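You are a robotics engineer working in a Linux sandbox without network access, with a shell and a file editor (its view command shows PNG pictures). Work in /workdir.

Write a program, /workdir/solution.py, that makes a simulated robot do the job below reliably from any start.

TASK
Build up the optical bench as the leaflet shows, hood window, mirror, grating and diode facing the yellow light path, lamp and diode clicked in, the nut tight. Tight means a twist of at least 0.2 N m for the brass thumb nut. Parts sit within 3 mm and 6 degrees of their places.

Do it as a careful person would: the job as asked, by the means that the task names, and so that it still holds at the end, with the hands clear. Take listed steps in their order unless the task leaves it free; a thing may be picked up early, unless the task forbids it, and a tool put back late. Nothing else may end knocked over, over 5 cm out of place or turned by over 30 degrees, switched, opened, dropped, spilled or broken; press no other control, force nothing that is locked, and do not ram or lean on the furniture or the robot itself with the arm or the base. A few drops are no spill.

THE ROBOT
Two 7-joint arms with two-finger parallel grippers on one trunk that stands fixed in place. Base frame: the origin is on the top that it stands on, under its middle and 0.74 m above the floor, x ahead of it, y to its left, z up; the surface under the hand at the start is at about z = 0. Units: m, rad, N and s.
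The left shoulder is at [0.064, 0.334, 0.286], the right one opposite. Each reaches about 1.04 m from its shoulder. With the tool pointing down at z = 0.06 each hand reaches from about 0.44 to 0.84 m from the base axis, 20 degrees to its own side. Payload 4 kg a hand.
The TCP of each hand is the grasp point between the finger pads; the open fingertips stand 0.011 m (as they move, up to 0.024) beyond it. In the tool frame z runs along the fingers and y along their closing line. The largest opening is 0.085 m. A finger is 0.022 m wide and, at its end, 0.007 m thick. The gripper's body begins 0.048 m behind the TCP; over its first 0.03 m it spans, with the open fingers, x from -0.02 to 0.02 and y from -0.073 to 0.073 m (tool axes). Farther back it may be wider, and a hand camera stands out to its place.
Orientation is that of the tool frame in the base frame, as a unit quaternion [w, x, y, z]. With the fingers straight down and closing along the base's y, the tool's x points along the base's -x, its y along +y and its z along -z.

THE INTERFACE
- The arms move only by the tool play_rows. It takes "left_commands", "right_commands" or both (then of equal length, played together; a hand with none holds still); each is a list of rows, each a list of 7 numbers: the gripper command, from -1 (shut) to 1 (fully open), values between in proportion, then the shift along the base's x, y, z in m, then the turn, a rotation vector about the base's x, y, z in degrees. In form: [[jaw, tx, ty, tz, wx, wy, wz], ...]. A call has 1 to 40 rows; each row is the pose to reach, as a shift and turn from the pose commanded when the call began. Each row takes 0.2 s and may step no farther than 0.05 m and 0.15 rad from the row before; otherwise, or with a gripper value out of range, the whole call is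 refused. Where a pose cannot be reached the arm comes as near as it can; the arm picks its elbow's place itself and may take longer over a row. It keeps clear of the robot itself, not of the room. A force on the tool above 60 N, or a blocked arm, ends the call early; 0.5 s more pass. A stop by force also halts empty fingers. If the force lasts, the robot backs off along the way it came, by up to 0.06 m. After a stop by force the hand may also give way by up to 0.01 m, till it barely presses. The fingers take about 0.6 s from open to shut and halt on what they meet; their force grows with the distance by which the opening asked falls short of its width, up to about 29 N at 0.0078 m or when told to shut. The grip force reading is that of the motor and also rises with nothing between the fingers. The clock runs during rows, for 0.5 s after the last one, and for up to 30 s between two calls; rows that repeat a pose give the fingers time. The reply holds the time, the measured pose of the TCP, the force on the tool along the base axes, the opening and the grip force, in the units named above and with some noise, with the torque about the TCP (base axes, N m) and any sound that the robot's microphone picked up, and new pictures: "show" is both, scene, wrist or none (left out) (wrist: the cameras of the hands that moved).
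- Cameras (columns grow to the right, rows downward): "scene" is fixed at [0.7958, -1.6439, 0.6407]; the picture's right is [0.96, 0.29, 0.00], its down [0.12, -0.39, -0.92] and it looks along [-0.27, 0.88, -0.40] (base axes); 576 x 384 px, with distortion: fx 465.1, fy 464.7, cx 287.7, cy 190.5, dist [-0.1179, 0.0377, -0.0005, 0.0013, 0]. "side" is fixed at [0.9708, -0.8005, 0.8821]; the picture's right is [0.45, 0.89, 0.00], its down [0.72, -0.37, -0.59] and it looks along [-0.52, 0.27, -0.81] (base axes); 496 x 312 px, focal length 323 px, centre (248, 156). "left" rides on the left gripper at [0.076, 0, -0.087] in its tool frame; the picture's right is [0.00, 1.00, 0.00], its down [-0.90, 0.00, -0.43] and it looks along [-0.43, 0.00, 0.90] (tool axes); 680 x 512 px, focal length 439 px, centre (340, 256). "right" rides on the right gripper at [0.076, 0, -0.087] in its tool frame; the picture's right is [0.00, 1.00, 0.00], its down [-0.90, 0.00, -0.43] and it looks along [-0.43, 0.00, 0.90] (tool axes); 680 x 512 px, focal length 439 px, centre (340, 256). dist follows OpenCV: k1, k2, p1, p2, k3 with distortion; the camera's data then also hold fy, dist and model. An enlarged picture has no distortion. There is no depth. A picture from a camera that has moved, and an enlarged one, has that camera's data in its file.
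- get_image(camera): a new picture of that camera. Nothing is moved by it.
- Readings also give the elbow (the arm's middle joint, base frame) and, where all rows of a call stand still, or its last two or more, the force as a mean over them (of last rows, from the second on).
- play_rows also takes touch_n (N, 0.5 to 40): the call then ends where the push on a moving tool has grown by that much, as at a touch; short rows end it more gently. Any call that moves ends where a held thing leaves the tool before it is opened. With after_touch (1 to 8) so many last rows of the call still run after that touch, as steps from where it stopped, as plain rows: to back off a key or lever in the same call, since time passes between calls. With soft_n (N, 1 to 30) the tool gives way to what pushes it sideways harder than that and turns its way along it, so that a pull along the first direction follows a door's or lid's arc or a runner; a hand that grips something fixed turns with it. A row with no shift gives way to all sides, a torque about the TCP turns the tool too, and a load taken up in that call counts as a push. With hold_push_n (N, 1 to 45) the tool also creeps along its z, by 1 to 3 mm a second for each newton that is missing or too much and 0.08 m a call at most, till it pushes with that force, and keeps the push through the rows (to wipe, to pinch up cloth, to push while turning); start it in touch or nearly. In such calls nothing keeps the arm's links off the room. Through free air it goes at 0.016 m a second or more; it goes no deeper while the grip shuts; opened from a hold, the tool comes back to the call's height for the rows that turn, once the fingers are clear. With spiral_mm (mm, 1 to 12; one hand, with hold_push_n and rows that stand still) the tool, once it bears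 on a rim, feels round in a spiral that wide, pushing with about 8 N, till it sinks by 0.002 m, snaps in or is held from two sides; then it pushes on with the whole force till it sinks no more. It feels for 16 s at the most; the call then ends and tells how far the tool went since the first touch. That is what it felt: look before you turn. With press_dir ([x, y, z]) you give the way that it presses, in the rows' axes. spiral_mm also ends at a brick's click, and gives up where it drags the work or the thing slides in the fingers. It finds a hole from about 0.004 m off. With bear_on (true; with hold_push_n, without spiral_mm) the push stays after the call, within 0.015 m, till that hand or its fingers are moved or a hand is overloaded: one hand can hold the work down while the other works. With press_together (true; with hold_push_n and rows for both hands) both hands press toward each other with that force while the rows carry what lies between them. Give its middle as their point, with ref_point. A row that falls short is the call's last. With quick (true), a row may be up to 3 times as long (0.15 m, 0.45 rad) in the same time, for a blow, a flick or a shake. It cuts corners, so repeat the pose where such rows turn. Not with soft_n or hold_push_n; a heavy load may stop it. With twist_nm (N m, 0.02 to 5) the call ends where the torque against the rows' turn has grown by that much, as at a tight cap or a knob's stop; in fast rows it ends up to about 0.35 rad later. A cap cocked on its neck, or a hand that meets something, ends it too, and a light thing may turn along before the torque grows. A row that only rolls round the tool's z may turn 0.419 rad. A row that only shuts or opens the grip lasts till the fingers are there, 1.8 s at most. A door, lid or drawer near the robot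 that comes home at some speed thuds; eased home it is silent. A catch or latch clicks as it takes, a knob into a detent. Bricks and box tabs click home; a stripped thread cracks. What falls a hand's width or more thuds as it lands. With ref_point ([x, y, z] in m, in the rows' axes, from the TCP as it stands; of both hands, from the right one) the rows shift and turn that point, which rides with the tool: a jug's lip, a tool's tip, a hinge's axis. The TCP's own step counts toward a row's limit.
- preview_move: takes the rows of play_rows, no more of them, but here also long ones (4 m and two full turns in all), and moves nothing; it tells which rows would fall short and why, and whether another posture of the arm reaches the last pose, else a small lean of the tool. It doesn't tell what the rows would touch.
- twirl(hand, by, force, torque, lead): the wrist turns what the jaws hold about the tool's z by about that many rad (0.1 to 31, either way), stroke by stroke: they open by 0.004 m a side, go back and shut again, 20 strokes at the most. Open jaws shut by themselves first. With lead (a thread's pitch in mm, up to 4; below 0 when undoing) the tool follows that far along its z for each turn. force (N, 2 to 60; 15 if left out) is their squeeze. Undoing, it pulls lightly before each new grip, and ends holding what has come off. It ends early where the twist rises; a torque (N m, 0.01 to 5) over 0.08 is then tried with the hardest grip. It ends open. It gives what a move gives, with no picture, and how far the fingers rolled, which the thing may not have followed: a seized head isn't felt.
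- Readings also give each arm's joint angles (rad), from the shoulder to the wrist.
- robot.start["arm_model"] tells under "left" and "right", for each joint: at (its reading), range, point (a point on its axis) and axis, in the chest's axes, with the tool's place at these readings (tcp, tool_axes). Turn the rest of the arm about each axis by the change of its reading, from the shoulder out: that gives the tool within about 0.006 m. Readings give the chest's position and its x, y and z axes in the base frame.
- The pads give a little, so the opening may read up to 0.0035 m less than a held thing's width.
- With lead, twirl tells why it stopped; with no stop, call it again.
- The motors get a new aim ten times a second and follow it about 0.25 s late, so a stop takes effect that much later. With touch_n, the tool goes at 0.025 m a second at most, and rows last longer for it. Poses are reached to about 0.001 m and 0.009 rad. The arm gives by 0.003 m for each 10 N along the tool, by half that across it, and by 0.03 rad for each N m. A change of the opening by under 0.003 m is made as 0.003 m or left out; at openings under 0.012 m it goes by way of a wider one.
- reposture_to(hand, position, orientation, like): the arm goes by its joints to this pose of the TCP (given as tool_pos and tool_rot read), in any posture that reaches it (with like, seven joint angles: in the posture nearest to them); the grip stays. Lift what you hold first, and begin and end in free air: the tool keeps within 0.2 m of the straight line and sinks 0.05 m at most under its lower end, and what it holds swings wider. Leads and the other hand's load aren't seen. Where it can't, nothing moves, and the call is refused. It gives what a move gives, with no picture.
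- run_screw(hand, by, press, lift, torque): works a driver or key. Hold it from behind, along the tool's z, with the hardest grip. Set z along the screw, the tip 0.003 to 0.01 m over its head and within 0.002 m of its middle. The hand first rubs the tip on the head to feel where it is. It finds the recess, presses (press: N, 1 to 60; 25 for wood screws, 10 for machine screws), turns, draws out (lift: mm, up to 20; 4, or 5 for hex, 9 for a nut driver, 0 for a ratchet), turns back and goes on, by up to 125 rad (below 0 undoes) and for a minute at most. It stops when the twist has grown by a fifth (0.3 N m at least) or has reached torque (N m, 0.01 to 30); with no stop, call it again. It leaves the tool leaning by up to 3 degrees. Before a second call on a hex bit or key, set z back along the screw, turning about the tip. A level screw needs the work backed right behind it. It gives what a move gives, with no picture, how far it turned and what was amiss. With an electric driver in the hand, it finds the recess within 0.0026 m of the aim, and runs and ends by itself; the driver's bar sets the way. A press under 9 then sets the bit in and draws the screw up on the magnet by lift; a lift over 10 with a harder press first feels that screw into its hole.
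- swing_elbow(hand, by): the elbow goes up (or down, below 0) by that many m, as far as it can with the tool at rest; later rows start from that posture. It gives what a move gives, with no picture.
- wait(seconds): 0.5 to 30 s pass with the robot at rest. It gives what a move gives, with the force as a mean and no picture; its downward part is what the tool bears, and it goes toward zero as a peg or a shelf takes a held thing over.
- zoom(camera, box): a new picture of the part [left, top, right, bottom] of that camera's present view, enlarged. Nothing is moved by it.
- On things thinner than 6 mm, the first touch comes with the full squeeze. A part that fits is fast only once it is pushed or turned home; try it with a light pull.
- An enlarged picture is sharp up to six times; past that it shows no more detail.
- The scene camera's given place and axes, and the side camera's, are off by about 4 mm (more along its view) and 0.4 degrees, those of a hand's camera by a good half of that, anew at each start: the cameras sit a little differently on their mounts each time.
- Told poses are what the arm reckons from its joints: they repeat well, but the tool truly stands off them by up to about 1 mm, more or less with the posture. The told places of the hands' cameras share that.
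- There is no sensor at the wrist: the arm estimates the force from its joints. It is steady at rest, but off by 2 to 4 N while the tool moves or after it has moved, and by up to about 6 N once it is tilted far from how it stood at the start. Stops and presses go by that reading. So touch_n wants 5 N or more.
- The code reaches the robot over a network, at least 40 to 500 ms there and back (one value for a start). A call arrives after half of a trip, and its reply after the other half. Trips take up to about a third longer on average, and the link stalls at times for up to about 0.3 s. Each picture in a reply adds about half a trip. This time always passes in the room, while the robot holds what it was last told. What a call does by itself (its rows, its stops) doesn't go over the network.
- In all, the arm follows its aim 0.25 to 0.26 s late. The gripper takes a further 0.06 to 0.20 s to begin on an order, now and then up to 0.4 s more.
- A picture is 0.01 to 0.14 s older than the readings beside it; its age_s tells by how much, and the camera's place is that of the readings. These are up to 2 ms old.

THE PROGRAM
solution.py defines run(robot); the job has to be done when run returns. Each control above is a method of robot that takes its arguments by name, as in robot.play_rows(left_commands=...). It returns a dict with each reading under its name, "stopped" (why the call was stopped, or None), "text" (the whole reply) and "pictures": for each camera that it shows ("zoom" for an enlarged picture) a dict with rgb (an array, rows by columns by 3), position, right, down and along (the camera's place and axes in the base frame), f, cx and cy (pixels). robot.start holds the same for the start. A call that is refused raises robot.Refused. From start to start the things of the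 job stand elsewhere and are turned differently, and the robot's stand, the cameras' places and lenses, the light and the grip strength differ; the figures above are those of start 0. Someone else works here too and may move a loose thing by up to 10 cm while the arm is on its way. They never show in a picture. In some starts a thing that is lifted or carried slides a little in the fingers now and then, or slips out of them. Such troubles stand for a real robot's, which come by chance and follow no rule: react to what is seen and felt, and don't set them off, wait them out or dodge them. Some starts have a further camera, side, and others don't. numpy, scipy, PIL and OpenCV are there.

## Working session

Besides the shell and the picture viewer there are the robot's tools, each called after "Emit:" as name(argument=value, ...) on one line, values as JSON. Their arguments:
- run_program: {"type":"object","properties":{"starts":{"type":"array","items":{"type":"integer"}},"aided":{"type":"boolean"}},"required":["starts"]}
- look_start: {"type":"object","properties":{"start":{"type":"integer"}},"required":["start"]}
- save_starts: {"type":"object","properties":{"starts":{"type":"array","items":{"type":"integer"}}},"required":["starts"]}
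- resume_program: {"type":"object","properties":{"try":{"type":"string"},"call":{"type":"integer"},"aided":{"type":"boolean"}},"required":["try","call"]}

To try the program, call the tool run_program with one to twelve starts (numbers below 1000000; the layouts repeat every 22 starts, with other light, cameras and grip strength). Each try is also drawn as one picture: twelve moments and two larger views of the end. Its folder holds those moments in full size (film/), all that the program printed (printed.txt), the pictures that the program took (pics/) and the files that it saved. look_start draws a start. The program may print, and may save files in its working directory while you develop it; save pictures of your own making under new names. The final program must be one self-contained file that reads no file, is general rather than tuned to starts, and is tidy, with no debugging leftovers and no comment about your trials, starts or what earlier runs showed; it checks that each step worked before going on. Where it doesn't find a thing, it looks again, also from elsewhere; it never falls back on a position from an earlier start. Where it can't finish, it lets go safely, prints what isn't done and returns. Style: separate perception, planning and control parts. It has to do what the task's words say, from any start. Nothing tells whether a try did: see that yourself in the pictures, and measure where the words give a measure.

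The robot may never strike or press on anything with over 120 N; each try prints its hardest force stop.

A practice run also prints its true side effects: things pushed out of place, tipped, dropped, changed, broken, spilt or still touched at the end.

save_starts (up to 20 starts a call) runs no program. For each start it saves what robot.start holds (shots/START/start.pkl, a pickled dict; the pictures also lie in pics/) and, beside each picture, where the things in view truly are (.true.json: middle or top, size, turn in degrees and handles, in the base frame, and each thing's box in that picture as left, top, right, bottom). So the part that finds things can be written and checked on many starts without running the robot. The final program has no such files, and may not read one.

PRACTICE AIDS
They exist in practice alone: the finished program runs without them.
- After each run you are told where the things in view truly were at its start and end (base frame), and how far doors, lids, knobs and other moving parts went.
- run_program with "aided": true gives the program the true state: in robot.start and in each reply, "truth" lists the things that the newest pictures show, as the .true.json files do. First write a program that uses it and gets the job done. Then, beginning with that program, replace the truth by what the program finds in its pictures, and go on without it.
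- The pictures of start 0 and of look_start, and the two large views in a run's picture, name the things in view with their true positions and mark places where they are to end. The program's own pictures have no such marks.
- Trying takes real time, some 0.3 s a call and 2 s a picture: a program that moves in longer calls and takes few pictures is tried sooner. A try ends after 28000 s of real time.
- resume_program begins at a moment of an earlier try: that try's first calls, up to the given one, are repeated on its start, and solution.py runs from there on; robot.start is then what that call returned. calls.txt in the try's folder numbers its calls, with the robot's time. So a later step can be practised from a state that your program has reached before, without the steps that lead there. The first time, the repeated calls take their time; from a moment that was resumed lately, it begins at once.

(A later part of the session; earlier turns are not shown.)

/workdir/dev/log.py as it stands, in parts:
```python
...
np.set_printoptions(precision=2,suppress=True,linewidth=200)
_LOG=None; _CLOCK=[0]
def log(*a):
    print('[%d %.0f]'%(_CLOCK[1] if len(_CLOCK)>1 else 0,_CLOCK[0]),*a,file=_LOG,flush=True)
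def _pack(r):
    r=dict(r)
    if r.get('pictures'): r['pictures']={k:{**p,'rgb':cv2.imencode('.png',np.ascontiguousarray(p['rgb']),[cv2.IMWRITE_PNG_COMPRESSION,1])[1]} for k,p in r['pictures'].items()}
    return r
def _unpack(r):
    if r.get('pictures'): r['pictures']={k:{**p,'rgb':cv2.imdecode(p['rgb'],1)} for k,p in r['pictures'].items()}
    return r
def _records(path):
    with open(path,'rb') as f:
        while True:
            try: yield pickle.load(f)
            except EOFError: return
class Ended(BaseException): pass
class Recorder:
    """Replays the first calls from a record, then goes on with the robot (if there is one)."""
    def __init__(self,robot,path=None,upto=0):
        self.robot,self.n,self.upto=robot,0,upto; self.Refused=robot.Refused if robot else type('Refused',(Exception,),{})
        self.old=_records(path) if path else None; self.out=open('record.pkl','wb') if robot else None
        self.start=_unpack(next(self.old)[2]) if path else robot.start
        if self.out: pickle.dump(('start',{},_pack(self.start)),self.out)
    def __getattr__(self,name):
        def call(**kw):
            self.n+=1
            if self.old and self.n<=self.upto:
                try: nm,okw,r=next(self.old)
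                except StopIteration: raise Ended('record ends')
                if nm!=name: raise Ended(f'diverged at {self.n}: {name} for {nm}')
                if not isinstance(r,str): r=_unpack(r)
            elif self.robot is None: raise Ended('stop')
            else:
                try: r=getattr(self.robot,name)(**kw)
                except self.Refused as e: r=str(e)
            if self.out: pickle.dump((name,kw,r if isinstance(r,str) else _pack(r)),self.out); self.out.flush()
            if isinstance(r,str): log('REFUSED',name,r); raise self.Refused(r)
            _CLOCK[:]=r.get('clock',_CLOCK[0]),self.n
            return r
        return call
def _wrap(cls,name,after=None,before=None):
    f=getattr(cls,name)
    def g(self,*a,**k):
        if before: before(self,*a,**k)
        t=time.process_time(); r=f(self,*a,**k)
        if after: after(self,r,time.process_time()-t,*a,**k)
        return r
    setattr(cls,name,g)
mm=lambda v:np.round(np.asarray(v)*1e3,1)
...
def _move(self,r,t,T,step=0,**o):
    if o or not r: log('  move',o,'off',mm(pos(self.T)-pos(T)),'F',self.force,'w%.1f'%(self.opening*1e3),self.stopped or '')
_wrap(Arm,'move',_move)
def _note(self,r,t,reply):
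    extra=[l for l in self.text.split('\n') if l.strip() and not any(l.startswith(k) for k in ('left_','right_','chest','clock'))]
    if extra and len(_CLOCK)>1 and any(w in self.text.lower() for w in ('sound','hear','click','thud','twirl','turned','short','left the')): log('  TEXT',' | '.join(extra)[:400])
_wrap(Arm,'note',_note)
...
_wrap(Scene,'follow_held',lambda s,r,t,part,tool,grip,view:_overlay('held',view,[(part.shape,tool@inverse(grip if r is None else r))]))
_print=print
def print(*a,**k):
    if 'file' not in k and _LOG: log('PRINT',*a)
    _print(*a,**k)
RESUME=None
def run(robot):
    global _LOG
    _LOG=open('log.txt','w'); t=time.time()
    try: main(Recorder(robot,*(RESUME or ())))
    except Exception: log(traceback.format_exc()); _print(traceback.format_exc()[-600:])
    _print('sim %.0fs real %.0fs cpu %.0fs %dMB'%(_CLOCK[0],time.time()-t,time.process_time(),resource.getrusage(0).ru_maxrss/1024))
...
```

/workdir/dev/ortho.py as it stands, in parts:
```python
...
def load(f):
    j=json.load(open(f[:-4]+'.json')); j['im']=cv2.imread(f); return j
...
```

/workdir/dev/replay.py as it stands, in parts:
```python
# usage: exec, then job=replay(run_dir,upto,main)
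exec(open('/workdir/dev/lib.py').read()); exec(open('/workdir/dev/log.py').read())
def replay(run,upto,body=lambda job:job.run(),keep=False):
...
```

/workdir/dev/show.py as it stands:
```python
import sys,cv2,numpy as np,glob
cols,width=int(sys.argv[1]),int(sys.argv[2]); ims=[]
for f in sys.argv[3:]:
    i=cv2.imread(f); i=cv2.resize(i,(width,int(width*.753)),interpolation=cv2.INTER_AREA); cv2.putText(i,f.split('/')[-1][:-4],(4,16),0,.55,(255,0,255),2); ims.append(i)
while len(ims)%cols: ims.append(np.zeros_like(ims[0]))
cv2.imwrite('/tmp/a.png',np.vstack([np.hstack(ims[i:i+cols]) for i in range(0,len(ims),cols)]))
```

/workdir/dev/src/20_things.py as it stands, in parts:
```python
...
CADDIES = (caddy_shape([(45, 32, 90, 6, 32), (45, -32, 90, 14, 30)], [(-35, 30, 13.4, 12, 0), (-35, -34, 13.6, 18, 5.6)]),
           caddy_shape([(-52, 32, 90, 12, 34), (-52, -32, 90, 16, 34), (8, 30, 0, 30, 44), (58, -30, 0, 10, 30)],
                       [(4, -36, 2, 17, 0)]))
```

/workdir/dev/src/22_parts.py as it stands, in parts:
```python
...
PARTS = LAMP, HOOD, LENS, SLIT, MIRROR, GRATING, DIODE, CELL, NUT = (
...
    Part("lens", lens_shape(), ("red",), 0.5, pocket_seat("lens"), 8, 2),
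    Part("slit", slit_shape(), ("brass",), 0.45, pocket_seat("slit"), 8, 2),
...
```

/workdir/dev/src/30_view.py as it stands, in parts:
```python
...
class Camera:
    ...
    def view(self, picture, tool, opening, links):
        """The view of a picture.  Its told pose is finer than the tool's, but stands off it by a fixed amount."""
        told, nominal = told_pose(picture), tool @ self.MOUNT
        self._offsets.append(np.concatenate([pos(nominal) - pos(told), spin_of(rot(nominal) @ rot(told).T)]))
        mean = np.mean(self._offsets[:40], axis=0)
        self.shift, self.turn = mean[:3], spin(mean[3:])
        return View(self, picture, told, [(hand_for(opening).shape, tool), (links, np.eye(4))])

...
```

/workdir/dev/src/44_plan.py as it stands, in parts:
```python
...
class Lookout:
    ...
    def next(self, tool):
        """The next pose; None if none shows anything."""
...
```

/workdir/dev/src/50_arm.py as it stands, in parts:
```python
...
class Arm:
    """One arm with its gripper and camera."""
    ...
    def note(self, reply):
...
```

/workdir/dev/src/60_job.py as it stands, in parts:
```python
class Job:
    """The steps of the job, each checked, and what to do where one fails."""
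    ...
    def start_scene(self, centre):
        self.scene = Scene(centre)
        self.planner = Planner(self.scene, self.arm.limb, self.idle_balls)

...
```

View /tmp/a.png

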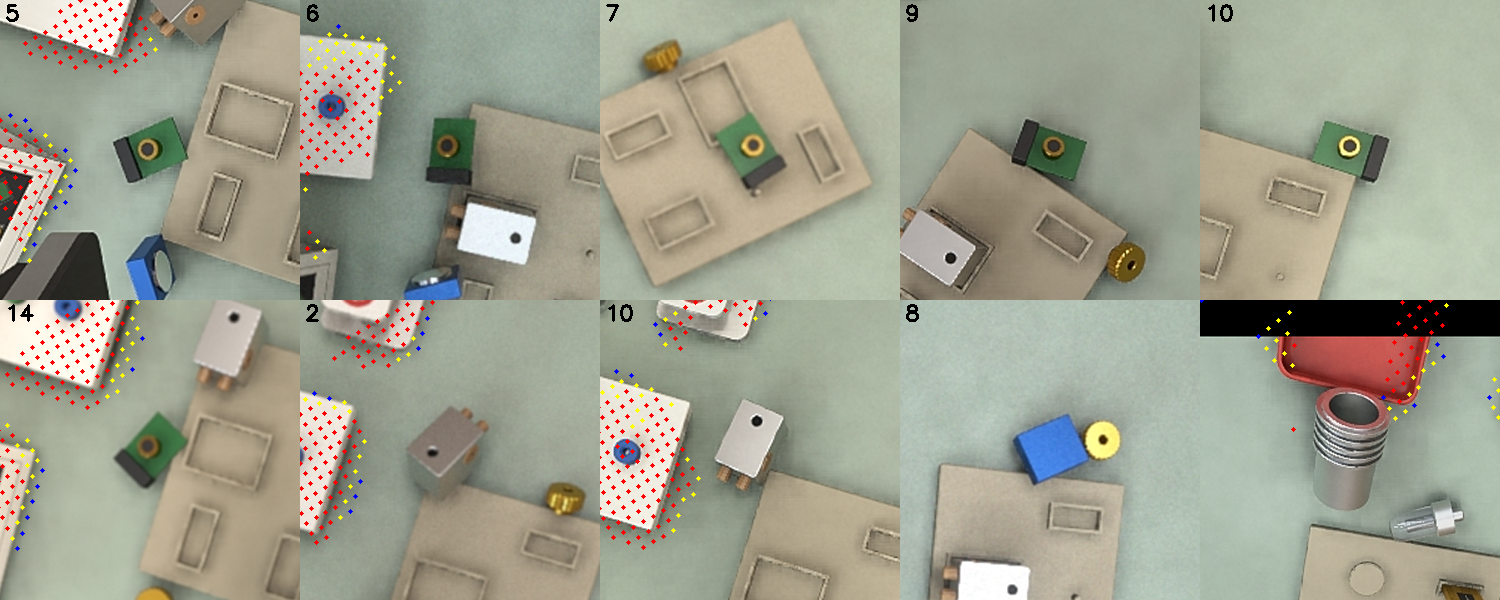

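```bash
cd /workdir; ls runs/011_start14; python3 - <<'E'
p='dev/log.py'; s=open(p).read()
s=s.replace("_print=print\n","""_JOB=[]
_wrap(Job,'__init__',lambda s,r,t,*a:_JOB.append(s))
def _dump(*a,**k):
    job=_JOB[-1]; sc=job.scene
    if sc is None or sc.bench is None: return
    names=lambda v:{p.name for p in v}; rel=sc.relief; os.makedirs('state',exist_ok=True)
    pickle.dump(dict(side=job.arm.side,camera=dict(vars(job.arm.camera)),asked=job.arm.asked,idle=job.idle_balls,held=job.held and job.held.name,grip=job.grip,width=job.width,
        sets={k:names(v) for k,v in vars(job).items() if isinstance(v,set)},unsure=names(sc.unsure),bench=sc.bench,caddies=[(CADDIES.index(a),T) for a,T in sc.caddies],poses={p.name:T for p,T in sc.poses.items()},
        centre=rel.origin+(rel.SPAN,rel.SPAN,0),solid=np.packbits(rel.solid),on_table=rel.on_table,on_floor=rel.on_floor),open('state/%03d.pkl'%_CLOCK[1],'wb'))
_wrap(Arm,'look',_dump); _wrap(Job,'handle',None,_dump)
def restore(robot,run,n):
    '''The job as it was at call n (or the last saved state before it), and the last view.'''
    recs=_records(f'/workdir/runs/{run}/record.pkl'); first=_unpack(next(recs)[2]); view=None
    class R: start=first
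    job=Job(R); k=max(k for k in (int(f[:-4]) for f in os.listdir(f'/workdir/runs/{run}/state')) if k<=n)
    d=pickle.load(open(f'/workdir/runs/{run}/state/{k:03d}.pkl','rb')); by={p.name:p for p in PARTS}
    job.arm=arm=[a for a in job.arms if a.side==d['side']][0]; vars(arm.camera).update(d['camera']); arm.asked=d['asked']; job.idle_balls=d['idle']
    job.held,job.grip,job.width=by.get(d['held']),d['grip'],d['width']
    for key,v in d['sets'].items(): setattr(job,key,{by[x] for x in v})
    job.start_scene(d['centre']); sc=job.scene; sc.unsure={by[x] for x in d['unsure']}; sc.bench=d['bench']; sc.caddies=[(CADDIES[a],T) for a,T in d['caddies']]; sc.poses={by[x]:T for x,T in d['poses'].items()}
    rel=sc.relief; rel.solid=np.unpackbits(d['solid'])[:rel.solid.size].reshape(rel.solid.shape)>0; rel.on_table,rel.on_floor=d['on_table'],d['on_floor']
    for i,(name,kw,r) in enumerate(recs,1):
        if i>n: break
        if isinstance(r,str): continue
        if name in('zoom','get_image'):
            if i==k: view=arm.view(list(_unpack(r)['pictures'].values())[0])
        elif arm.side+'_tool_pos' in r: Arm.note.__wrapped__(arm,r)
    for a in job.arms: a.robot=robot
    _CLOCK[:]=0,n
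    return job,view
_print=print
""")
s=s.replace("    setattr(cls,name,g)","    g.__wrapped__=getattr(f,'__wrapped__',f); setattr(cls,name,g)")
a=s.index("class Recorder:"); b=s.index("def _wrap(")
s=s[:a]+'''class Recorder:
    def __init__(self,robot):
        self.robot,self.n,self.Refused,self.start,self.out=robot,0,robot.Refused,robot.start,open('record.pkl','wb')
        pickle.dump(('start',{},_pack(self.start)),self.out)
    def __getattr__(self,name):
        def call(**kw):
            self.n+=1
            try: r=getattr(self.robot,name)(**kw)
            except self.Refused as e: r=str(e)
            pickle.dump((name,kw,r if isinstance(r,str) else _pack(r)),self.out); self.out.flush()
            if isinstance(r,str): log('REFUSED',name,r); raise self.Refused(r)
            _CLOCK[:]=r.get('clock',_CLOCK[0]),self.n
            return r
        return call
'''+s[b:]
s=s.replace("Recorder(robot,*(RESUME or ()))","Recorder(robot)").replace("RESUME=None\n","").replace("_LOG=None; _CLOCK=[0]","_LOG=None; _CLOCK=[0,0]").replace("'[%d %.0f]'%(_CLOCK[1] if len(_CLOCK)>1 else 0,_CLOCK[0])","'[%d]'%_CLOCK[1]")
s=s.replace("if extra and len(_CLOCK)>1 and any","if extra and _CLOCK[1] and any")
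s=s.replace("self.stopped or '')","(self.stopped or '').split('): ')[-1][:30])").replace("log('  move',o,","log('  move',' '.join('%s=%s'%(k[:5],v) for k,v in o.items()),")
open(p,'w').write(s)
E
head -3 runs/011_start14/calls.txt; tail -3 runs/011_start14/calls.txt; wc -l runs/011_start14/calls.txt; ls runs/011_start14/pics | tail -8; cd runs/011_start14/pics;  python3 /workdir/dev/show.py 3 520 $(ls *.png | tail -6)
```

```text
calls.txt
film
film.png
log.txt
pics
printed.txt
record.pkl
solution.py
1 1.6 s play_rows
2 3.8 s reposture_to
3 4.9 s play_rows
59 147.3 s play_rows
60 149.6 s play_rows
61 149.7 s zoom
61 runs/011_start14/calls.txt
067_zoom.json
067_zoom.png
070_zoom.json
070_zoom.png
072_zoom.json
072_zoom.png
078_zoom.json
078_zoom.png
```

View /tmp/a.png

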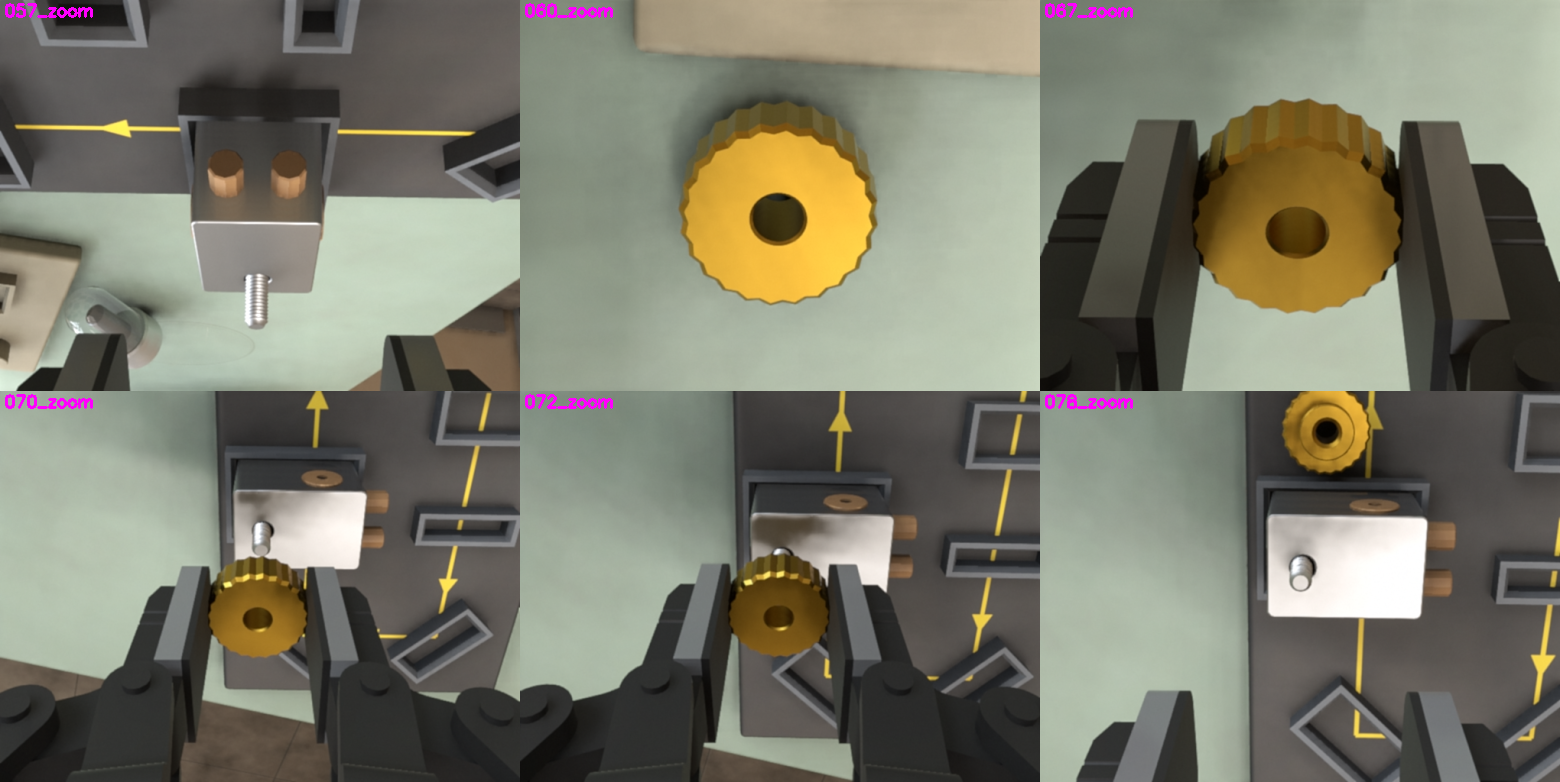

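```bash
cd /workdir; wc -l dev/src/*.py dev/*.py; cat dev/src/00_head.py dev/src/10_shape.py
```

```text
   120 dev/src/00_head.py
   213 dev/src/10_shape.py
   191 dev/src/20_things.py
    44 dev/src/22_parts.py
   287 dev/src/30_view.py
    70 dev/src/32_bench.py
   180 dev/src/34_search.py
    69 dev/src/36_space.py
   111 dev/src/38_scene.py
    97 dev/src/40_limb.py
   114 dev/src/42_grasp.py
   292 dev/src/44_plan.py
    76 dev/src/50_arm.py
   302 dev/src/60_job.py
     4 dev/build.py
    44 dev/data.py
   114 dev/dims.py
    10 dev/fitbench.py
    72 dev/fitdims.py
    23 dev/fitparts.py
    21 dev/initparts.py
    11 dev/lib.py
   122 dev/log.py
    14 dev/mont.py
   115 dev/old_view.py
    18 dev/ortho.py
    14 dev/replay.py
     6 dev/show.py
    20 dev/x1.py
    18 dev/x2.py
    37 dev/x3.py
    19 dev/x4.py
    53 dev/x5.py
    14 dev/x6.py
    38 dev/xkin.py
    54 dev/xlib.py
  3007 total
"""Builds up the optical bench as its leaflet shows.

The file has five parts: geometry helpers, the shapes of the things, perception
(pictures to poses and an obstacle map), planning (postures, views, grasps and
regrasps) and control (arm motions and the steps of the job).  Lengths are in
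metres, except in the shape tables, which are in millimetres.  A pose is a 4 x 4
matrix; most functions also take stacks of them.
"""
import collections
import contextlib
import functools
import itertools

import cv2
import numpy as np
from scipy import ndimage, sparse
from scipy.spatial import ConvexHull
from scipy.spatial.transform import Rotation

MM = 1e-3
X, Y, Z = np.eye(3)


# ======================================================================================
# Geometry
# ======================================================================================

def unit(v):
    v = np.asarray(v, float)
    return v / np.maximum(np.linalg.norm(v, axis=-1, keepdims=True), 1e-12)


def dot(a, b):
    return np.einsum("...i,...i->...", a, b)


def cross(a, b):
    return np.stack([a[..., 1] * b[..., 2] - a[..., 2] * b[..., 1],
                     a[..., 2] * b[..., 0] - a[..., 0] * b[..., 2],
                     a[..., 0] * b[..., 1] - a[..., 1] * b[..., 0]], -1)


def about(axis, angle):
    """Rotation matrices about the coordinate axis 0, 1 or 2."""
    c, s = np.cos(angle), np.sin(angle)
    i, j = (axis + 1) % 3, (axis + 2) % 3
    R = np.zeros(np.shape(angle) + (3, 3))
    R[..., axis, axis] = 1
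    R[..., i, i], R[..., j, j], R[..., i, j], R[..., j, i] = c, c, -s, s
    return R


def spin(vector):
    """Rotation matrices of rotation vectors."""
    vector = np.asarray(vector, float)
    return Rotation.from_rotvec(vector.reshape(-1, 3)).as_matrix().reshape(vector.shape + (3,))


def spin_of(R):
    """Rotation vectors of rotation matrices."""
    return Rotation.from_matrix(R.reshape(-1, 3, 3)).as_rotvec().reshape(R.shape[:-1])


def pose(R=np.eye(3), t=(0, 0, 0)):
    R, t = np.asarray(R, float), np.asarray(t, float)
    T = np.zeros(np.broadcast_shapes(R.shape[:-2], t.shape[:-1]) + (4, 4))
    T[..., :3, :3], T[..., :3, 3], T[..., 3, 3] = R, t, 1
    return T


def rot(T):
    return T[..., :3, :3]


def pos(T):
    return T[..., :3, 3]


def transposed(R):
    return np.swapaxes(R, -1, -2)


def inverse(T):
    back = transposed(rot(T))
    return pose(back, -(back @ pos(T)[..., None])[..., 0])


def carry(T, points):
    """The points (n x 3) of a frame as they lie when that frame is at the poses T."""
    return points @ transposed(rot(T)) + pos(T)[..., None, :]


def shifted(T, shift):
    return pose(rot(T), pos(T) + shift)


def turned(T, vector, centre):
    """The poses T turned by rotation vectors about a point."""
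    R = spin(vector)
    return pose(R @ rot(T), (R @ (pos(T) - centre)[..., None])[..., 0] + centre)


def angle_between(A, B):
    """The angle of the turn that takes the rotations A to the rotations B."""
    return np.arccos(np.clip((np.einsum("...ij,...ij->...", A, B) - 1) / 2, -1, 1))


def blend(A, B, share):
    """Poses on the straight way from A to B."""
    share = np.asarray(share, float)[..., None]
    return pose(spin(share * spin_of(rot(B) @ rot(A).T)) @ rot(A), pos(A) + share * (pos(B) - pos(A)))


def heading(angle):
    return np.stack([np.cos(angle), np.sin(angle), np.zeros(np.shape(angle))], -1)


def grid(*axes):
    """All combinations of the given values, one in each row."""
    return np.stack(np.meshgrid(*axes, indexing="ij"), -1).reshape(-1, len(axes))


# ======================================================================================
# Shapes
# ======================================================================================

LABELS = ("table", "floor", "tan", "dark", "grey", "red", "blue", "green", "brass", "copper", "other")
GROUND = ("table", "tan")
# How well each kind of surface goes with each label of a pixel.
SURFACES = {
    "tan":     (-1.0, -0.3, 1.0, -0.2, -0.3, -0.5, -0.5, -0.5, -0.5, -0.2, -0.2),
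    "dark":    (-1.0, -0.2, -1.0, 1.0, 0.3, -0.5, -0.5, -0.5, -0.4, -0.3, 0.0),
    "metal":   (-0.6, -0.3, -0.6, 0.3, 0.8, -0.8, -0.8, -0.8, -0.8, -0.2, 0.0),
    "mirroring": (0.2, 0.1, 0.2, 0.2, 0.4, 0.0, 0.0, 0.0, 0.0, 0.0, 0.1),
    "hole":    (0.0, 0.3, 0.0, 1.0, 0.1, -0.3, -0.3, -0.3, -0.3, 0.0, 0.0),
    "red":     (-1.0, -0.5, -1.0, -0.2, -0.4, 1.0, -0.5, -0.5, -0.4, 0.0, -0.1),
    "blue":    (-1.0, -0.5, -1.0, -0.2, -0.4, -0.5, 1.0, -0.5, -0.5, -0.5, -0.1),
    "green":   (-1.0, -0.5, -1.0, -0.2, -0.4, -0.5, -0.5, 1.0, -0.5, -0.5, -0.1),
    "brass":   (-1.0, -0.3, -0.8, -0.2, -0.4, -0.4, -0.5, -0.5, 1.0, 0.2, 0.0),
    "copper":  (-1.0, 0.8, 0.0, 0.0, -0.2, 0.5, -0.5, -0.5, 0.5, 2.0, 0.0),
    "glass":   (-0.1, 0.0, -0.1, 0.3, 0.4, -0.3, -0.3, -0.3, -0.3, 0.0, 0.2),
    "rainbow": (-0.5, 0.3, -0.3, 0.3, 0.3, 1.2, 1.2, 0.1, 1.2, 0.8, 0.8)}
COLOURS, AGREEMENT = tuple(SURFACES), np.array(list(SURFACES.values()), np.float32)


def frame(x=0, y=0, z=0, axis=Z, yaw=0):
    """A frame for the shape tables: origin in mm, the way that its z points, yaw in degrees."""
    axis = np.asarray(axis, float)
    tip = cross(Z, axis)
    R = spin(unit(tip) * np.arccos(axis[2])) if tip.any() else np.diag([1, axis[2], axis[2]])
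    return pose(about(2, np.radians(yaw)) @ R, np.array([x, y, z]) * MM)


class Solid:
    """A box or a cylinder along z, given by its middle frame and its half sizes."""

    def __init__(self, T, half, is_round, opaque=True):
        self.T, self.half, self.is_round, self.opaque = T, np.asarray(half, float), is_round, opaque
        rim = heading(np.arange(24) * np.pi / 12)
        self.corners = carry(T, self.half * (np.vstack([rim - Z, rim + Z]) if is_round else grid(*[(-1, 1)] * 3)))

    def distance(self, points):
        """Signed distance of points from the surface."""
        local = np.abs((points - pos(self.T)) @ rot(self.T))
        if self.is_round:
            gap = np.stack([np.hypot(local[..., 0], local[..., 1]), local[..., 2]], -1) - self.half[1:]
        else:
            gap = local - self.half
        return np.linalg.norm(np.maximum(gap, 0), axis=-1) + np.minimum(gap.max(-1), 0)

    def blocks(self, points, ways, lengths, shrink):
        """Whether rays of these lengths from the points pass through the solid, made smaller by shrink."""
        o, d = (points - pos(self.T)) @ rot(self.T), ways @ rot(self.T)
        half = np.maximum(self.half - shrink, 0.3 * self.half)
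        near, far = 0.0, lengths
        for k in (2,) if self.is_round else (0, 1, 2):
            rate = 1 / np.where(np.abs(d[..., k]) < 1e-9, 1e-9, d[..., k])
            middle, reach = -o[..., k] * rate, half[k] * np.abs(rate)
            near, far = np.maximum(near, middle - reach), np.minimum(far, middle + reach)
        if self.is_round:
            a = d[..., 0] ** 2 + d[..., 1] ** 2 + 1e-12
            middle = -(o[..., 0] * d[..., 0] + o[..., 1] * d[..., 1]) / a
            square = middle ** 2 - (o[..., 0] ** 2 + o[..., 1] ** 2 - half[0] ** 2) / a
            reach = np.where(square > 0, np.sqrt(np.abs(square)), -1)
            near, far = np.maximum(near, middle - reach), np.minimum(far, middle + reach)
        return near < far


class Field:
    """Distances from a body, tabled on a grid."""

    def __init__(self, values, origin, cell):
        self.values, self.origin, self.cell = values.astype(np.float32), origin, cell

    def at(self, points):
        place = (points - self.origin) / self.cell
        within = np.clip(place, 0, np.array(self.values.shape) - 1)
        near = ndimage.map_coordinates(self.values, within.reshape(-1, 3).T, order=1).reshape(points.shape[:-1])
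        beyond = np.sqrt(dot(place - within, place - within)) * self.cell
        return np.where(beyond > 0, np.hypot(near, beyond), near)


class Shape:
    """A rigid thing, as solids, coloured surface samples and samples of the edges that pictures show.

    An edge sample has a middle, a tangent, the normals of its two faces and the radius by which it
    is rounded.  The outline of a cylinder is an edge with no faces.
    """

    def __init__(self, edge_step=4.0, skin_step=2.5):
        self.edge_step, self.skin_step = edge_step, skin_step
        self.solids, self._edges, self._skin, self._paint = [], [], [], []
        self.middle, self.reach = np.zeros(3), np.inf

    def _add_edges(self, T, middle, tangent, first, second, radius, length, weight):
        n = len(middle)
        ways = [np.broadcast_to(v, (n, 3)) @ rot(T).T for v in (tangent, first, second)]
        self._edges.append(np.column_stack(
            [carry(T, middle * MM), *ways, np.tile([radius * MM, length * MM, weight], (n, 1))]))

    def _add_skin(self, T, points, normals, area, colour):
        n = len(points)
        self._skin.append(np.column_stack(
            [carry(T, points * MM), np.broadcast_to(normals, (n, 3)) @ rot(T).T,
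             np.broadcast_to(area, n) * MM * MM, np.full(n, COLOURS.index(colour))]))

    @staticmethod
    def _spread(length, step, least=1):
        n = max(least, int(length / step + 0.61))
        return (np.arange(n) + 0.5) / n

    def line(self, a, b, first=Z, second=Z, radius=0.0, at=frame(), weight=1.0):
        a, b = np.asarray(a, float), np.asarray(b, float)
        length = np.linalg.norm(b - a)
        share = self._spread(length, self.edge_step)
        self._add_edges(at, a + share[:, None] * (b - a), unit(b - a), first, second, radius,
                        length / len(share), weight)

    def circle(self, r, h=0.0, first=(0, 1), second=(0, 1), at=frame(), weight=1.0):
        """A round edge; the normals of its faces are given as (outward, upward)."""
        out = heading(2 * np.pi * self._spread(2 * np.pi * r, self.edge_step, 10))
        self._add_edges(at, r * out + h * Z, cross(Z, out), first[0] * out + first[1] * Z,
                        second[0] * out + second[1] * Z, 0.0, 2 * np.pi * r / len(out), weight)

    def box(self, x, y, z, colour, radius=0.0, at=frame(), weight=1.0):
        """A box; the radius of its edges may be given for each of their three directions."""
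        low, high = np.array([x, y, z], float).T
        half, axes = (high - low) / 2, np.eye(3)
        T = at @ frame(*(low + high) / 2)
        self.solids.append(Solid(T, half * MM, False))
        for k, radius in enumerate(np.broadcast_to(radius, 3)):
            i, j = (k + 1) % 3, (k + 2) % 3
            for si, sj in itertools.product((-1, 1), repeat=2):
                corner = si * (half[i] - radius) * axes[i] + sj * (half[j] - radius) * axes[j]
                reach = (half[k] - radius) * axes[k]
                if weight:
                    self.line(corner - reach, corner + reach, si * axes[i], sj * axes[j], radius, T, weight)
            uv = grid(*[2 * self._spread(2 * half[m], self.skin_step) - 1 for m in (i, j)])
            face = uv[:, :1] * half[i] * axes[i] + uv[:, 1:] * half[j] * axes[j]
            for side in (-1, 1):
                self._add_skin(T, face + side * half[k] * axes[k], side * axes[k],
                               4 * half[i] * half[j] / len(uv), colour)

    def lathe(self, profile, colour, at=frame(), weight=1.0, opaque=True):
        """A turned body; the profile (radius, height) runs out along its bottom, up, and in along its top."""
        profile = np.array(profile, float)
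        runs = np.diff(profile, axis=0)
        normals = unit(runs[:, ::-1] * [1, -1])
        for k, (r, h) in enumerate(profile):
            if r > 0 and weight:
                self.circle(r, h, normals[max(k - 1, 0)], normals[min(k, len(runs) - 1)], at, weight)
        for (r, h), run, normal in zip(profile, runs, normals):
            length = np.linalg.norm(run)
            shares = self._spread(length, self.skin_step)
            for share in shares:
                ring = r + share * run[0]
                out = heading(2 * np.pi * self._spread(2 * np.pi * ring, self.skin_step, 4))
                self._add_skin(at, ring * out + (h + share * run[1]) * Z, normal[0] * out + normal[1] * Z,
                               2 * np.pi * ring * length / len(shares) / len(out), colour)
            if run[1] > 0:
                width = r + min(run[0], 0) if abs(run[0]) < 2 else r + run[0] / 2
                self.solids.append(Solid(at @ frame(z=h + run[1] / 2), np.array([width, width, run[1] / 2]) * MM,
                                         True, opaque))
            if run[1] > 0 and run[0] == 0 and weight:
                self.line(h * Z, (h + run[1]) * Z, 0 * Z, 0 * Z, r, at, weight)
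                self.line((h + run[1]) * Z, h * Z, 0 * Z, 0 * Z, r, at, weight)

    def disc(self, r, colour, at, weight=1.0):
        """A round spot on a face."""
        self.circle(r, at=at, weight=weight)
        self._paint.append((Solid(at, np.array([r, r, 0.7]) * MM, True), colour))

    def patch(self, u, v, colour, at, weight=1.0):
        """A rectangular spot on a face, u by v in size."""
        corners = np.array([[-u, -v, 0], [u, -v, 0], [u, v, 0], [-u, v, 0]]) / 2
        for k in range(4 if weight else 0):
            self.line(corners[k - 1], corners[k], at=at, weight=weight)
        self._paint.append((Solid(at, np.array([u / 2, v / 2, 0.7]) * MM, False), colour))

    def done(self):
        """Drops the samples that lie inside and gathers the rest in arrays."""
        edges, skin = np.vstack(self._edges or [np.zeros((0, 15))]), np.vstack(self._skin)
        skin = skin[self.distance(skin[:, :3] + 0.3 * MM * skin[:, 3:6]) > 0]
        for spot, colour in self._paint:
            skin[spot.distance(skin[:, :3]) < 0, 7] = COLOURS.index(colour)
        self.points, self.normals, self.areas, self.colours = skin[:, :3], skin[:, 3:6], skin[:, 6], skin[:, 7].astype(int)
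        self.edge, self.tangent, self.first, self.second = (edges[:, k:k + 3] for k in (0, 3, 6, 9))
        self.radius, self.length, self.weight = edges[:, 12:].T
        self.outward = unit(self.first + self.second)
        self.is_outline = ~self.outward.any(1)
        corners = np.vstack([solid.corners for solid in self.solids])
        self.corners = corners[ConvexHull(corners).vertices]
        self.middle = (self.corners.min(0) + self.corners.max(0)) / 2
        self.reach = np.linalg.norm(self.corners - self.middle, axis=1).max()
        self.order = np.random.default_rng(0).permutation(len(skin))
        return self

    def distance(self, points):
        return functools.reduce(np.minimum, (s.distance(points) for s in self.solids))

    def hides(self, points, ways, lengths=np.inf):
        hidden = np.zeros(points.shape[:-1], bool)
        for solid in self.solids:
            if solid.opaque:
                hidden |= solid.blocks(points, ways, lengths, 0.45 * MM)
        return hidden

    def field(self):
        low, high = self.corners.min(0) - 16 * MM, self.corners.max(0) + 18 * MM
        axes = [np.arange(a, b, 2 * MM) for a, b in zip(low, high)]
        values = self.distance(grid(*axes).astype(np.float32))
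        return Field(values.reshape([len(a) for a in axes]), low, 2 * MM)
```

```bash
cd /workdir; cat dev/src/20_things.py dev/src/22_parts.py
```

```text
# ======================================================================================
# The things: bench, caddies, parts and hand
# ======================================================================================

PLATE, RIM = 15, 23
LIGHT_PATH = ((-82, 32), (78, 32), (78, -30), (-66, -30))
POCKETS = {"lens": (-28, 32, 0, 14, 30), "slit": (18, 32, 0, 6, 32), "mirror": (78, 32, -135, 12, 34),
           "grating": (78, -30, 135, 16, 34), "diode": (-66, -30, 0, 10, 30), "cell": (6, -38, 0, 30, 44)}
SOCKET, STUD = (-82, 32), (6, -50)


def add_pocket(shape, place, floor, rim, colour, mouth=1.9, wall=4.1):
    """Four walls round a foot; the place gives its x, y, yaw and two sizes."""
    x, y, yaw, u, v = place
    for at, u, v in ((frame(x, y, yaw=yaw + turn), *size) for turn, size in
                     ((0, (u, v)), (90, (v, u)), (180, (u, v)), (270, (v, u)))):
        shape.box((u / 2 + mouth - 1, u / 2 + wall), (-v / 2 - wall, v / 2 + wall), (floor, rim), colour, at=at, weight=0)
        for out in (mouth, wall):
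            shape.line((u / 2 + out, -v / 2 - out, rim), (u / 2 + out, v / 2 + out, rim), at=at)


def add_posts(shape):
    """The lamp's socket and the stud."""
    shape.lathe([(15, PLATE), (15, 23.5), (13.6, 25), (5.2, 25)], "metal", frame(*SOCKET))
    shape.lathe([(2.85, PLATE), (2.85, 61.2), (2.1, 62), (0, 62)], "metal", frame(*STUD))
    return shape


def bench_shape():
    shape = add_posts(Shape(4, 6))
    shape.box((-115, 115), (-68, 68), (3, PLATE), "dark", 3, weight=0.4)
    for place in POCKETS.values():
        add_pocket(shape, place, PLATE, RIM, "dark")
    for side in (-0.95, 0.95):
        for a, b in ((-66, -42), (-14, 8), (28, 45)):
            shape.line((a, 32 + side, PLATE + 0.1), (b, 32 + side, PLATE + 0.1))
        for a, b in ((-54, -36), (-24, -16), (-8, 20), (28, 62)):
            shape.line((a, -30 + side, PLATE + 0.1), (b, -30 + side, PLATE + 0.1))
    return shape.done()


def caddy_shape(pockets, bosses):
    shape = Shape(3, 6)
    shape.box((-85, 85), (-65, 65), (0, 8), "tan", 1.5, weight=0.5)
    for place in pockets:
        add_pocket(shape, place, 8, 14, "tan", 1.6, 4)
    for x, y, r, top, hole in bosses:
        shape.lathe([(r, 8), (r, top), (hole, top)], "tan", frame(x, y))
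    return shape.done()


def lens_shape():
    shape = Shape(2)
    shape.box((-7, 7), (-15, 15), (0, 40), "red", 1.1)
    for side in (-1, 1):
        shape.disc(11.2, "dark", frame(side * 7.5, 0, 24, side * X))
        shape.disc(8.5, "glass", frame(side * 7.6, 0, 24, side * X))
    return shape.done()


def slit_shape():
    shape = Shape(2)
    shape.box((-3, 3), (-16, 16), (0, 40), "brass", 1.0)
    for side in (-1, 1):
        shape.patch(20, 14, "dark", frame(side * 3.2, 0, 24, side * X))
    return shape.done()


def mirror_shape():
    shape = Shape(2)
    shape.box((-6, 6), (-17, 17), (0, 40), "blue", 1.2)
    shape.lathe([(12.8, 0), (12.8, 2.9), (0, 2.9)], "metal", frame(6, 0, 24, X))
    shape.disc(12.8, "glass", frame(8.9, 0, 24, X), weight=0)
    return shape.done()


def grating_shape():
    shape = Shape(2)
    shape.box((-8, 8), (-17, 17), (0, 40), "green", 1.1)
    shape.box((8, 10.9), (-13, 13), (11, 37), "rainbow")
    return shape.done()


def add_eye(shape):
    shape.lathe([(7, 1), (7, 8.9), (0, 8.9)], "brass", frame(0, 0, 24, X))
    shape.disc(4.5, "dark", frame(8.9, 0, 24, X))
    return shape


def diode_shape():
    shape = add_eye(Shape(2, 2))
    shape.box((-5, 5), (-15, 15), (0, 10), "dark", 1.0)
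    shape.box((-1.1, 1), (-15, 15), (10, 44), "green")
    return shape.done()


def cell_shape():
    shape = Shape(2)
    shape.box((-15, 15), (-22, 22), (0, 34), "metal", (0.7, 0.7, 2.5))
    shape.disc(3.6, "dark", frame(0, -12, 34))
    shape.disc(3.6, "dark", frame(0, -12, 0, -Z))
    for side in (-1, 1):
        shape.disc(7, "copper", frame(side * 15.6, 8, 24, side * X))
        shape.disc(1.8, "dark", frame(side * 15.6, 8, 24, side * X))
        shape.lathe([(3.9, 0), (3.9, 9), (0, 9)], "copper", frame(side * 7, 22, 24, Y))
    return shape.done()


def hood_shape():
    shape = Shape(3, 3)
    shape.lathe([(17.3, 0), (20, 0), (20, 38)], "metal", weight=0)
    shape.lathe([(20, 38), (20, 66), (0, 66)], "metal", weight=0)
    shape.circle(17.3, 0, (0, -1), (0, -1))
    shape.circle(20, 0, (0, -1), (1, 0))
    for a, b in ((0, 38), (38, 0)):
        shape.line(a * Z, b * Z, 0 * Z, 0 * Z, 20)
    for z in range(38, 63, 6):
        shape.lathe([(20, z), (22.7, z), (22.7, z + 2.7), (20, z + 2.7)], "metal", weight=0)
        shape.circle(22.7, z, (0, -1), (1, 0), weight=0.6 if z == 38 else 0.25)
        shape.circle(22.7, z + 2.7, (1, 0), (0, 1), weight=1.0 if z == 62 else 0.25)
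    shape.circle(19.8, 66, weight=0.2)
    shape.disc(15.6, "hole", frame(z=66), weight=1.5)
    shape.lathe([(0, 0), (17.3, 0)], "hole", weight=0)
    shape.lathe([(8, 18.5), (8, 28.3), (7.3, 29), (0, 29)], "dark", frame(0, 0, 24, X), weight=2)
    shape.disc(5, "glass", frame(29, 0, 24, X))
    return shape.done()


def lamp_shape():
    shape = Shape(2)
    shape.lathe([(0, 0), (3.9, 0), (5, 1.1), (5, 9.4), (13, 9.4), (13, 22), (12, 23), (11, 23)], "metal")
    shape.lathe([(4.9, 23), (4.9, 44.7), (0, 44.7)], "metal")
    shape.lathe([(11, 23), (11, 50.5), (8, 56), (0, 56)], "glass", weight=0.5, opaque=False)
    return shape.done()


def nut_shape():
    shape = Shape(1.5, 1.8)
    shape.lathe([(4.2, 0), (7.6, 0), (7.6, 5.3), (12.6, 5.3), (12.6, 14.4), (12.1, 15), (3.5, 15)], "brass")
    return shape.done()


class Hand:
    """The gripper with its camera and the wrist at one opening, in the tool frame."""

    PAD_HALF, PAD_LENGTH = 11 * MM, 37.5 * MM
    WIDEST = 85.2 * MM

    def __init__(self, opening):
        face, swing = opening / 2 / MM, np.arcsin((opening / 2 / MM - 5.5) / 57.5)
        tip = 57.5 * np.cos(swing) - 33
        knuckle = np.array([face + 7.2, tip - 45])
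        heel = knuckle + (18.4, -7)
        crank = np.array([30.6, -84]) + 31.8 * heading(0.57 - swing)[:2]
        pad = [(x, face + 3.5, z, 3.5) for x in (-7.5, 0, 7.5) for z in tip - np.linspace(3.5, 34, 6)]
        pad += [(x, face + y, tip - 0.8, 0.8) for x in (-10.2, 10.2) for y in (0.8, 6.2)]
        links = [(x, face + 8, z, 5) for x in (-3.5, 3.5) for z in tip - np.array([12, 20, 28, 36])]
        links += [(x, *p, 8.5) for x in (-6, 6) for p in (knuckle + (3, 0), *np.linspace(heel, crank, 5))]
        links += [(x, *p, 8) for x in (-12.5, 12.5) for p in np.linspace(knuckle, (12.7, -77.6), 5)[:3]]
        finger = np.array(pad + links)
        body = [(0, y, z, 20) for y in (-22, 0, 22) for z in (-67, -85)] + [(0, 0, -115, 41), (0, 0, -142, 41)]
        body += [(-42, 0, z, 22) for z in (-92, -108)] + [(82, 0, -97, 22), (55, 0, -115, 12)]
        body += [(62, y, -152, 22) for y in (-30, 0, 30)] + [(0, 0, z, 40) for z in (-180, -220, -260)]
        balls = np.vstack([finger, finger * (1, -1, 1, 1), body]) * MM
        self.tip, self.centres, self.radii = tip * MM, balls[:, :3], balls[:, 3]
        self.is_finger = np.arange(len(balls)) < 2 * len(finger)
        self.shape = Shape(skin_step=1000)
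        for side in (frame(), frame(yaw=180)):
            self.shape.box((-11.8, 11.8), (face - 0.3, face + 8), (tip - 38, tip + 0.8), "dark", at=side, weight=0)
            self.shape.box((-9, 9), (face + 7, face + 14), (tip - 45, tip - 3), "dark", at=side, weight=0)
            for a, b, half in ((knuckle, heel, 15), (heel, crank, 15), (knuckle, np.array([12.7, -77.6]), 21)):
                at = side @ frame(0, *a, unit([0, *(b - a)]))
                self.shape.box((-half, half), (-8, 8), (-8, np.linalg.norm(b - a) + 8), "dark", at=at, weight=0)
        self.shape.box((-20, 20), (-42, 42), (-100, -46), "dark", weight=0)


@functools.lru_cache(None)
def hand_at(millimetres):
    return Hand(millimetres * MM)


def hand_for(opening):
    return hand_at(round(opening / MM * 2) / 2)


BENCH, POSTS = bench_shape(), add_posts(Shape()).done()
CADDIES = (caddy_shape([(45, 32, 90, 6, 32), (45, -32, 90, 14, 30)], [(-35, 30, 13.4, 12, 0), (-35, -34, 13.6, 18, 5.6)]),
           caddy_shape([(-52, 32, 90, 12, 34), (-52, -32, 90, 16, 34), (8, 30, 0, 30, 44), (58, -30, 0, 10, 30)],
                       [(4, -36, 2, 17, 0)]))


class Part:
    """A part of the job.

    labels:  the labels of the pixels that give it away
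    enough:  the merit from which a fit of its shape counts
    seat:    its pose in the bench's frame
    entry:   how far above the seat it first meets the bench or another part, in mm
    twins:   how many turns about its z leave it the same
    axes:    the lines along which the fingers may close on it
    downs:   the directions in its frame that point down where it stands steadily on the table
    step:    how far apart the grasps that are tried on it lie, in mm
    """

    def __init__(self, name, shape, labels, enough, seat, entry, twins=1, axes=(X, Y, Z), downs=(-Z, X, -X, Y, -Y), step=3):
        self.name, self.shape, self.labels, self.enough = name, shape, labels, enough
        self.seat, self.entry, self.holds = seat, entry * MM, [(shape, axis, step) for axis in axes]
        self.twins = pose(about(2, np.arange(twins) * 2 * np.pi / twins))
        self.is_round = twins > 2
        turns = [rot(frame(axis=-unit(down))).T for down in downs]
        self.rests = np.array([pose(R, -(R @ shape.middle) * (1, 1, 0) - (shape.corners @ R[2]).min() * Z) for R in turns])


def pocket_seat(name):
    x, y, yaw = POCKETS[name][:3]
    return frame(x, y, PLATE, yaw=yaw)


FAN = heading(np.radians(np.arange(0, 180, 15)))
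METAL = ("grey", "dark", "copper", "floor")
# In the order of the leaflet's steps.
PARTS = LAMP, HOOD, LENS, SLIT, MIRROR, GRATING, DIODE, CELL, NUT = (
    Part("lamp", lamp_shape(), METAL, 0.24, frame(*SOCKET, PLATE + 0.6), 10, 24, [Y], [(1, 0, 0.07)], 1.5),
    Part("hood", hood_shape(), METAL, 0.35, frame(*SOCKET, PLATE), 56, 1, FAN,
         [-Z, (0.52, 0.85, -0.07), (0.52, -0.85, -0.07)], 4),
    Part("lens", lens_shape(), ("red",), 0.5, pocket_seat("lens"), 8, 2),
    Part("slit", slit_shape(), ("brass",), 0.45, pocket_seat("slit"), 8, 2),
    Part("mirror", mirror_shape(), ("blue",), 0.5, pocket_seat("mirror"), 8),
    Part("grating", grating_shape(), ("green",), 0.55, pocket_seat("grating"), 8),
    Part("diode", diode_shape(), ("green",), 0.55, pocket_seat("diode"), 8, 1, [X, Y], [-Z, (-1, 0, 0.11), Y, -Y], 2),
    Part("cell", cell_shape(), METAL, 0.38, pocket_seat("cell"), 47, downs=[-Z, X, -X, -Y]),
    Part("nut", nut_shape(), ("brass",), 0.42, frame(*STUD, 49), 13, 24, [Y, Z], [-Z, X], 1.5))
DIODE.holds += [(add_eye(Shape(2, 1)).done(), axis, 1) for axis in FAN[:, [2, 0, 1]]]
```

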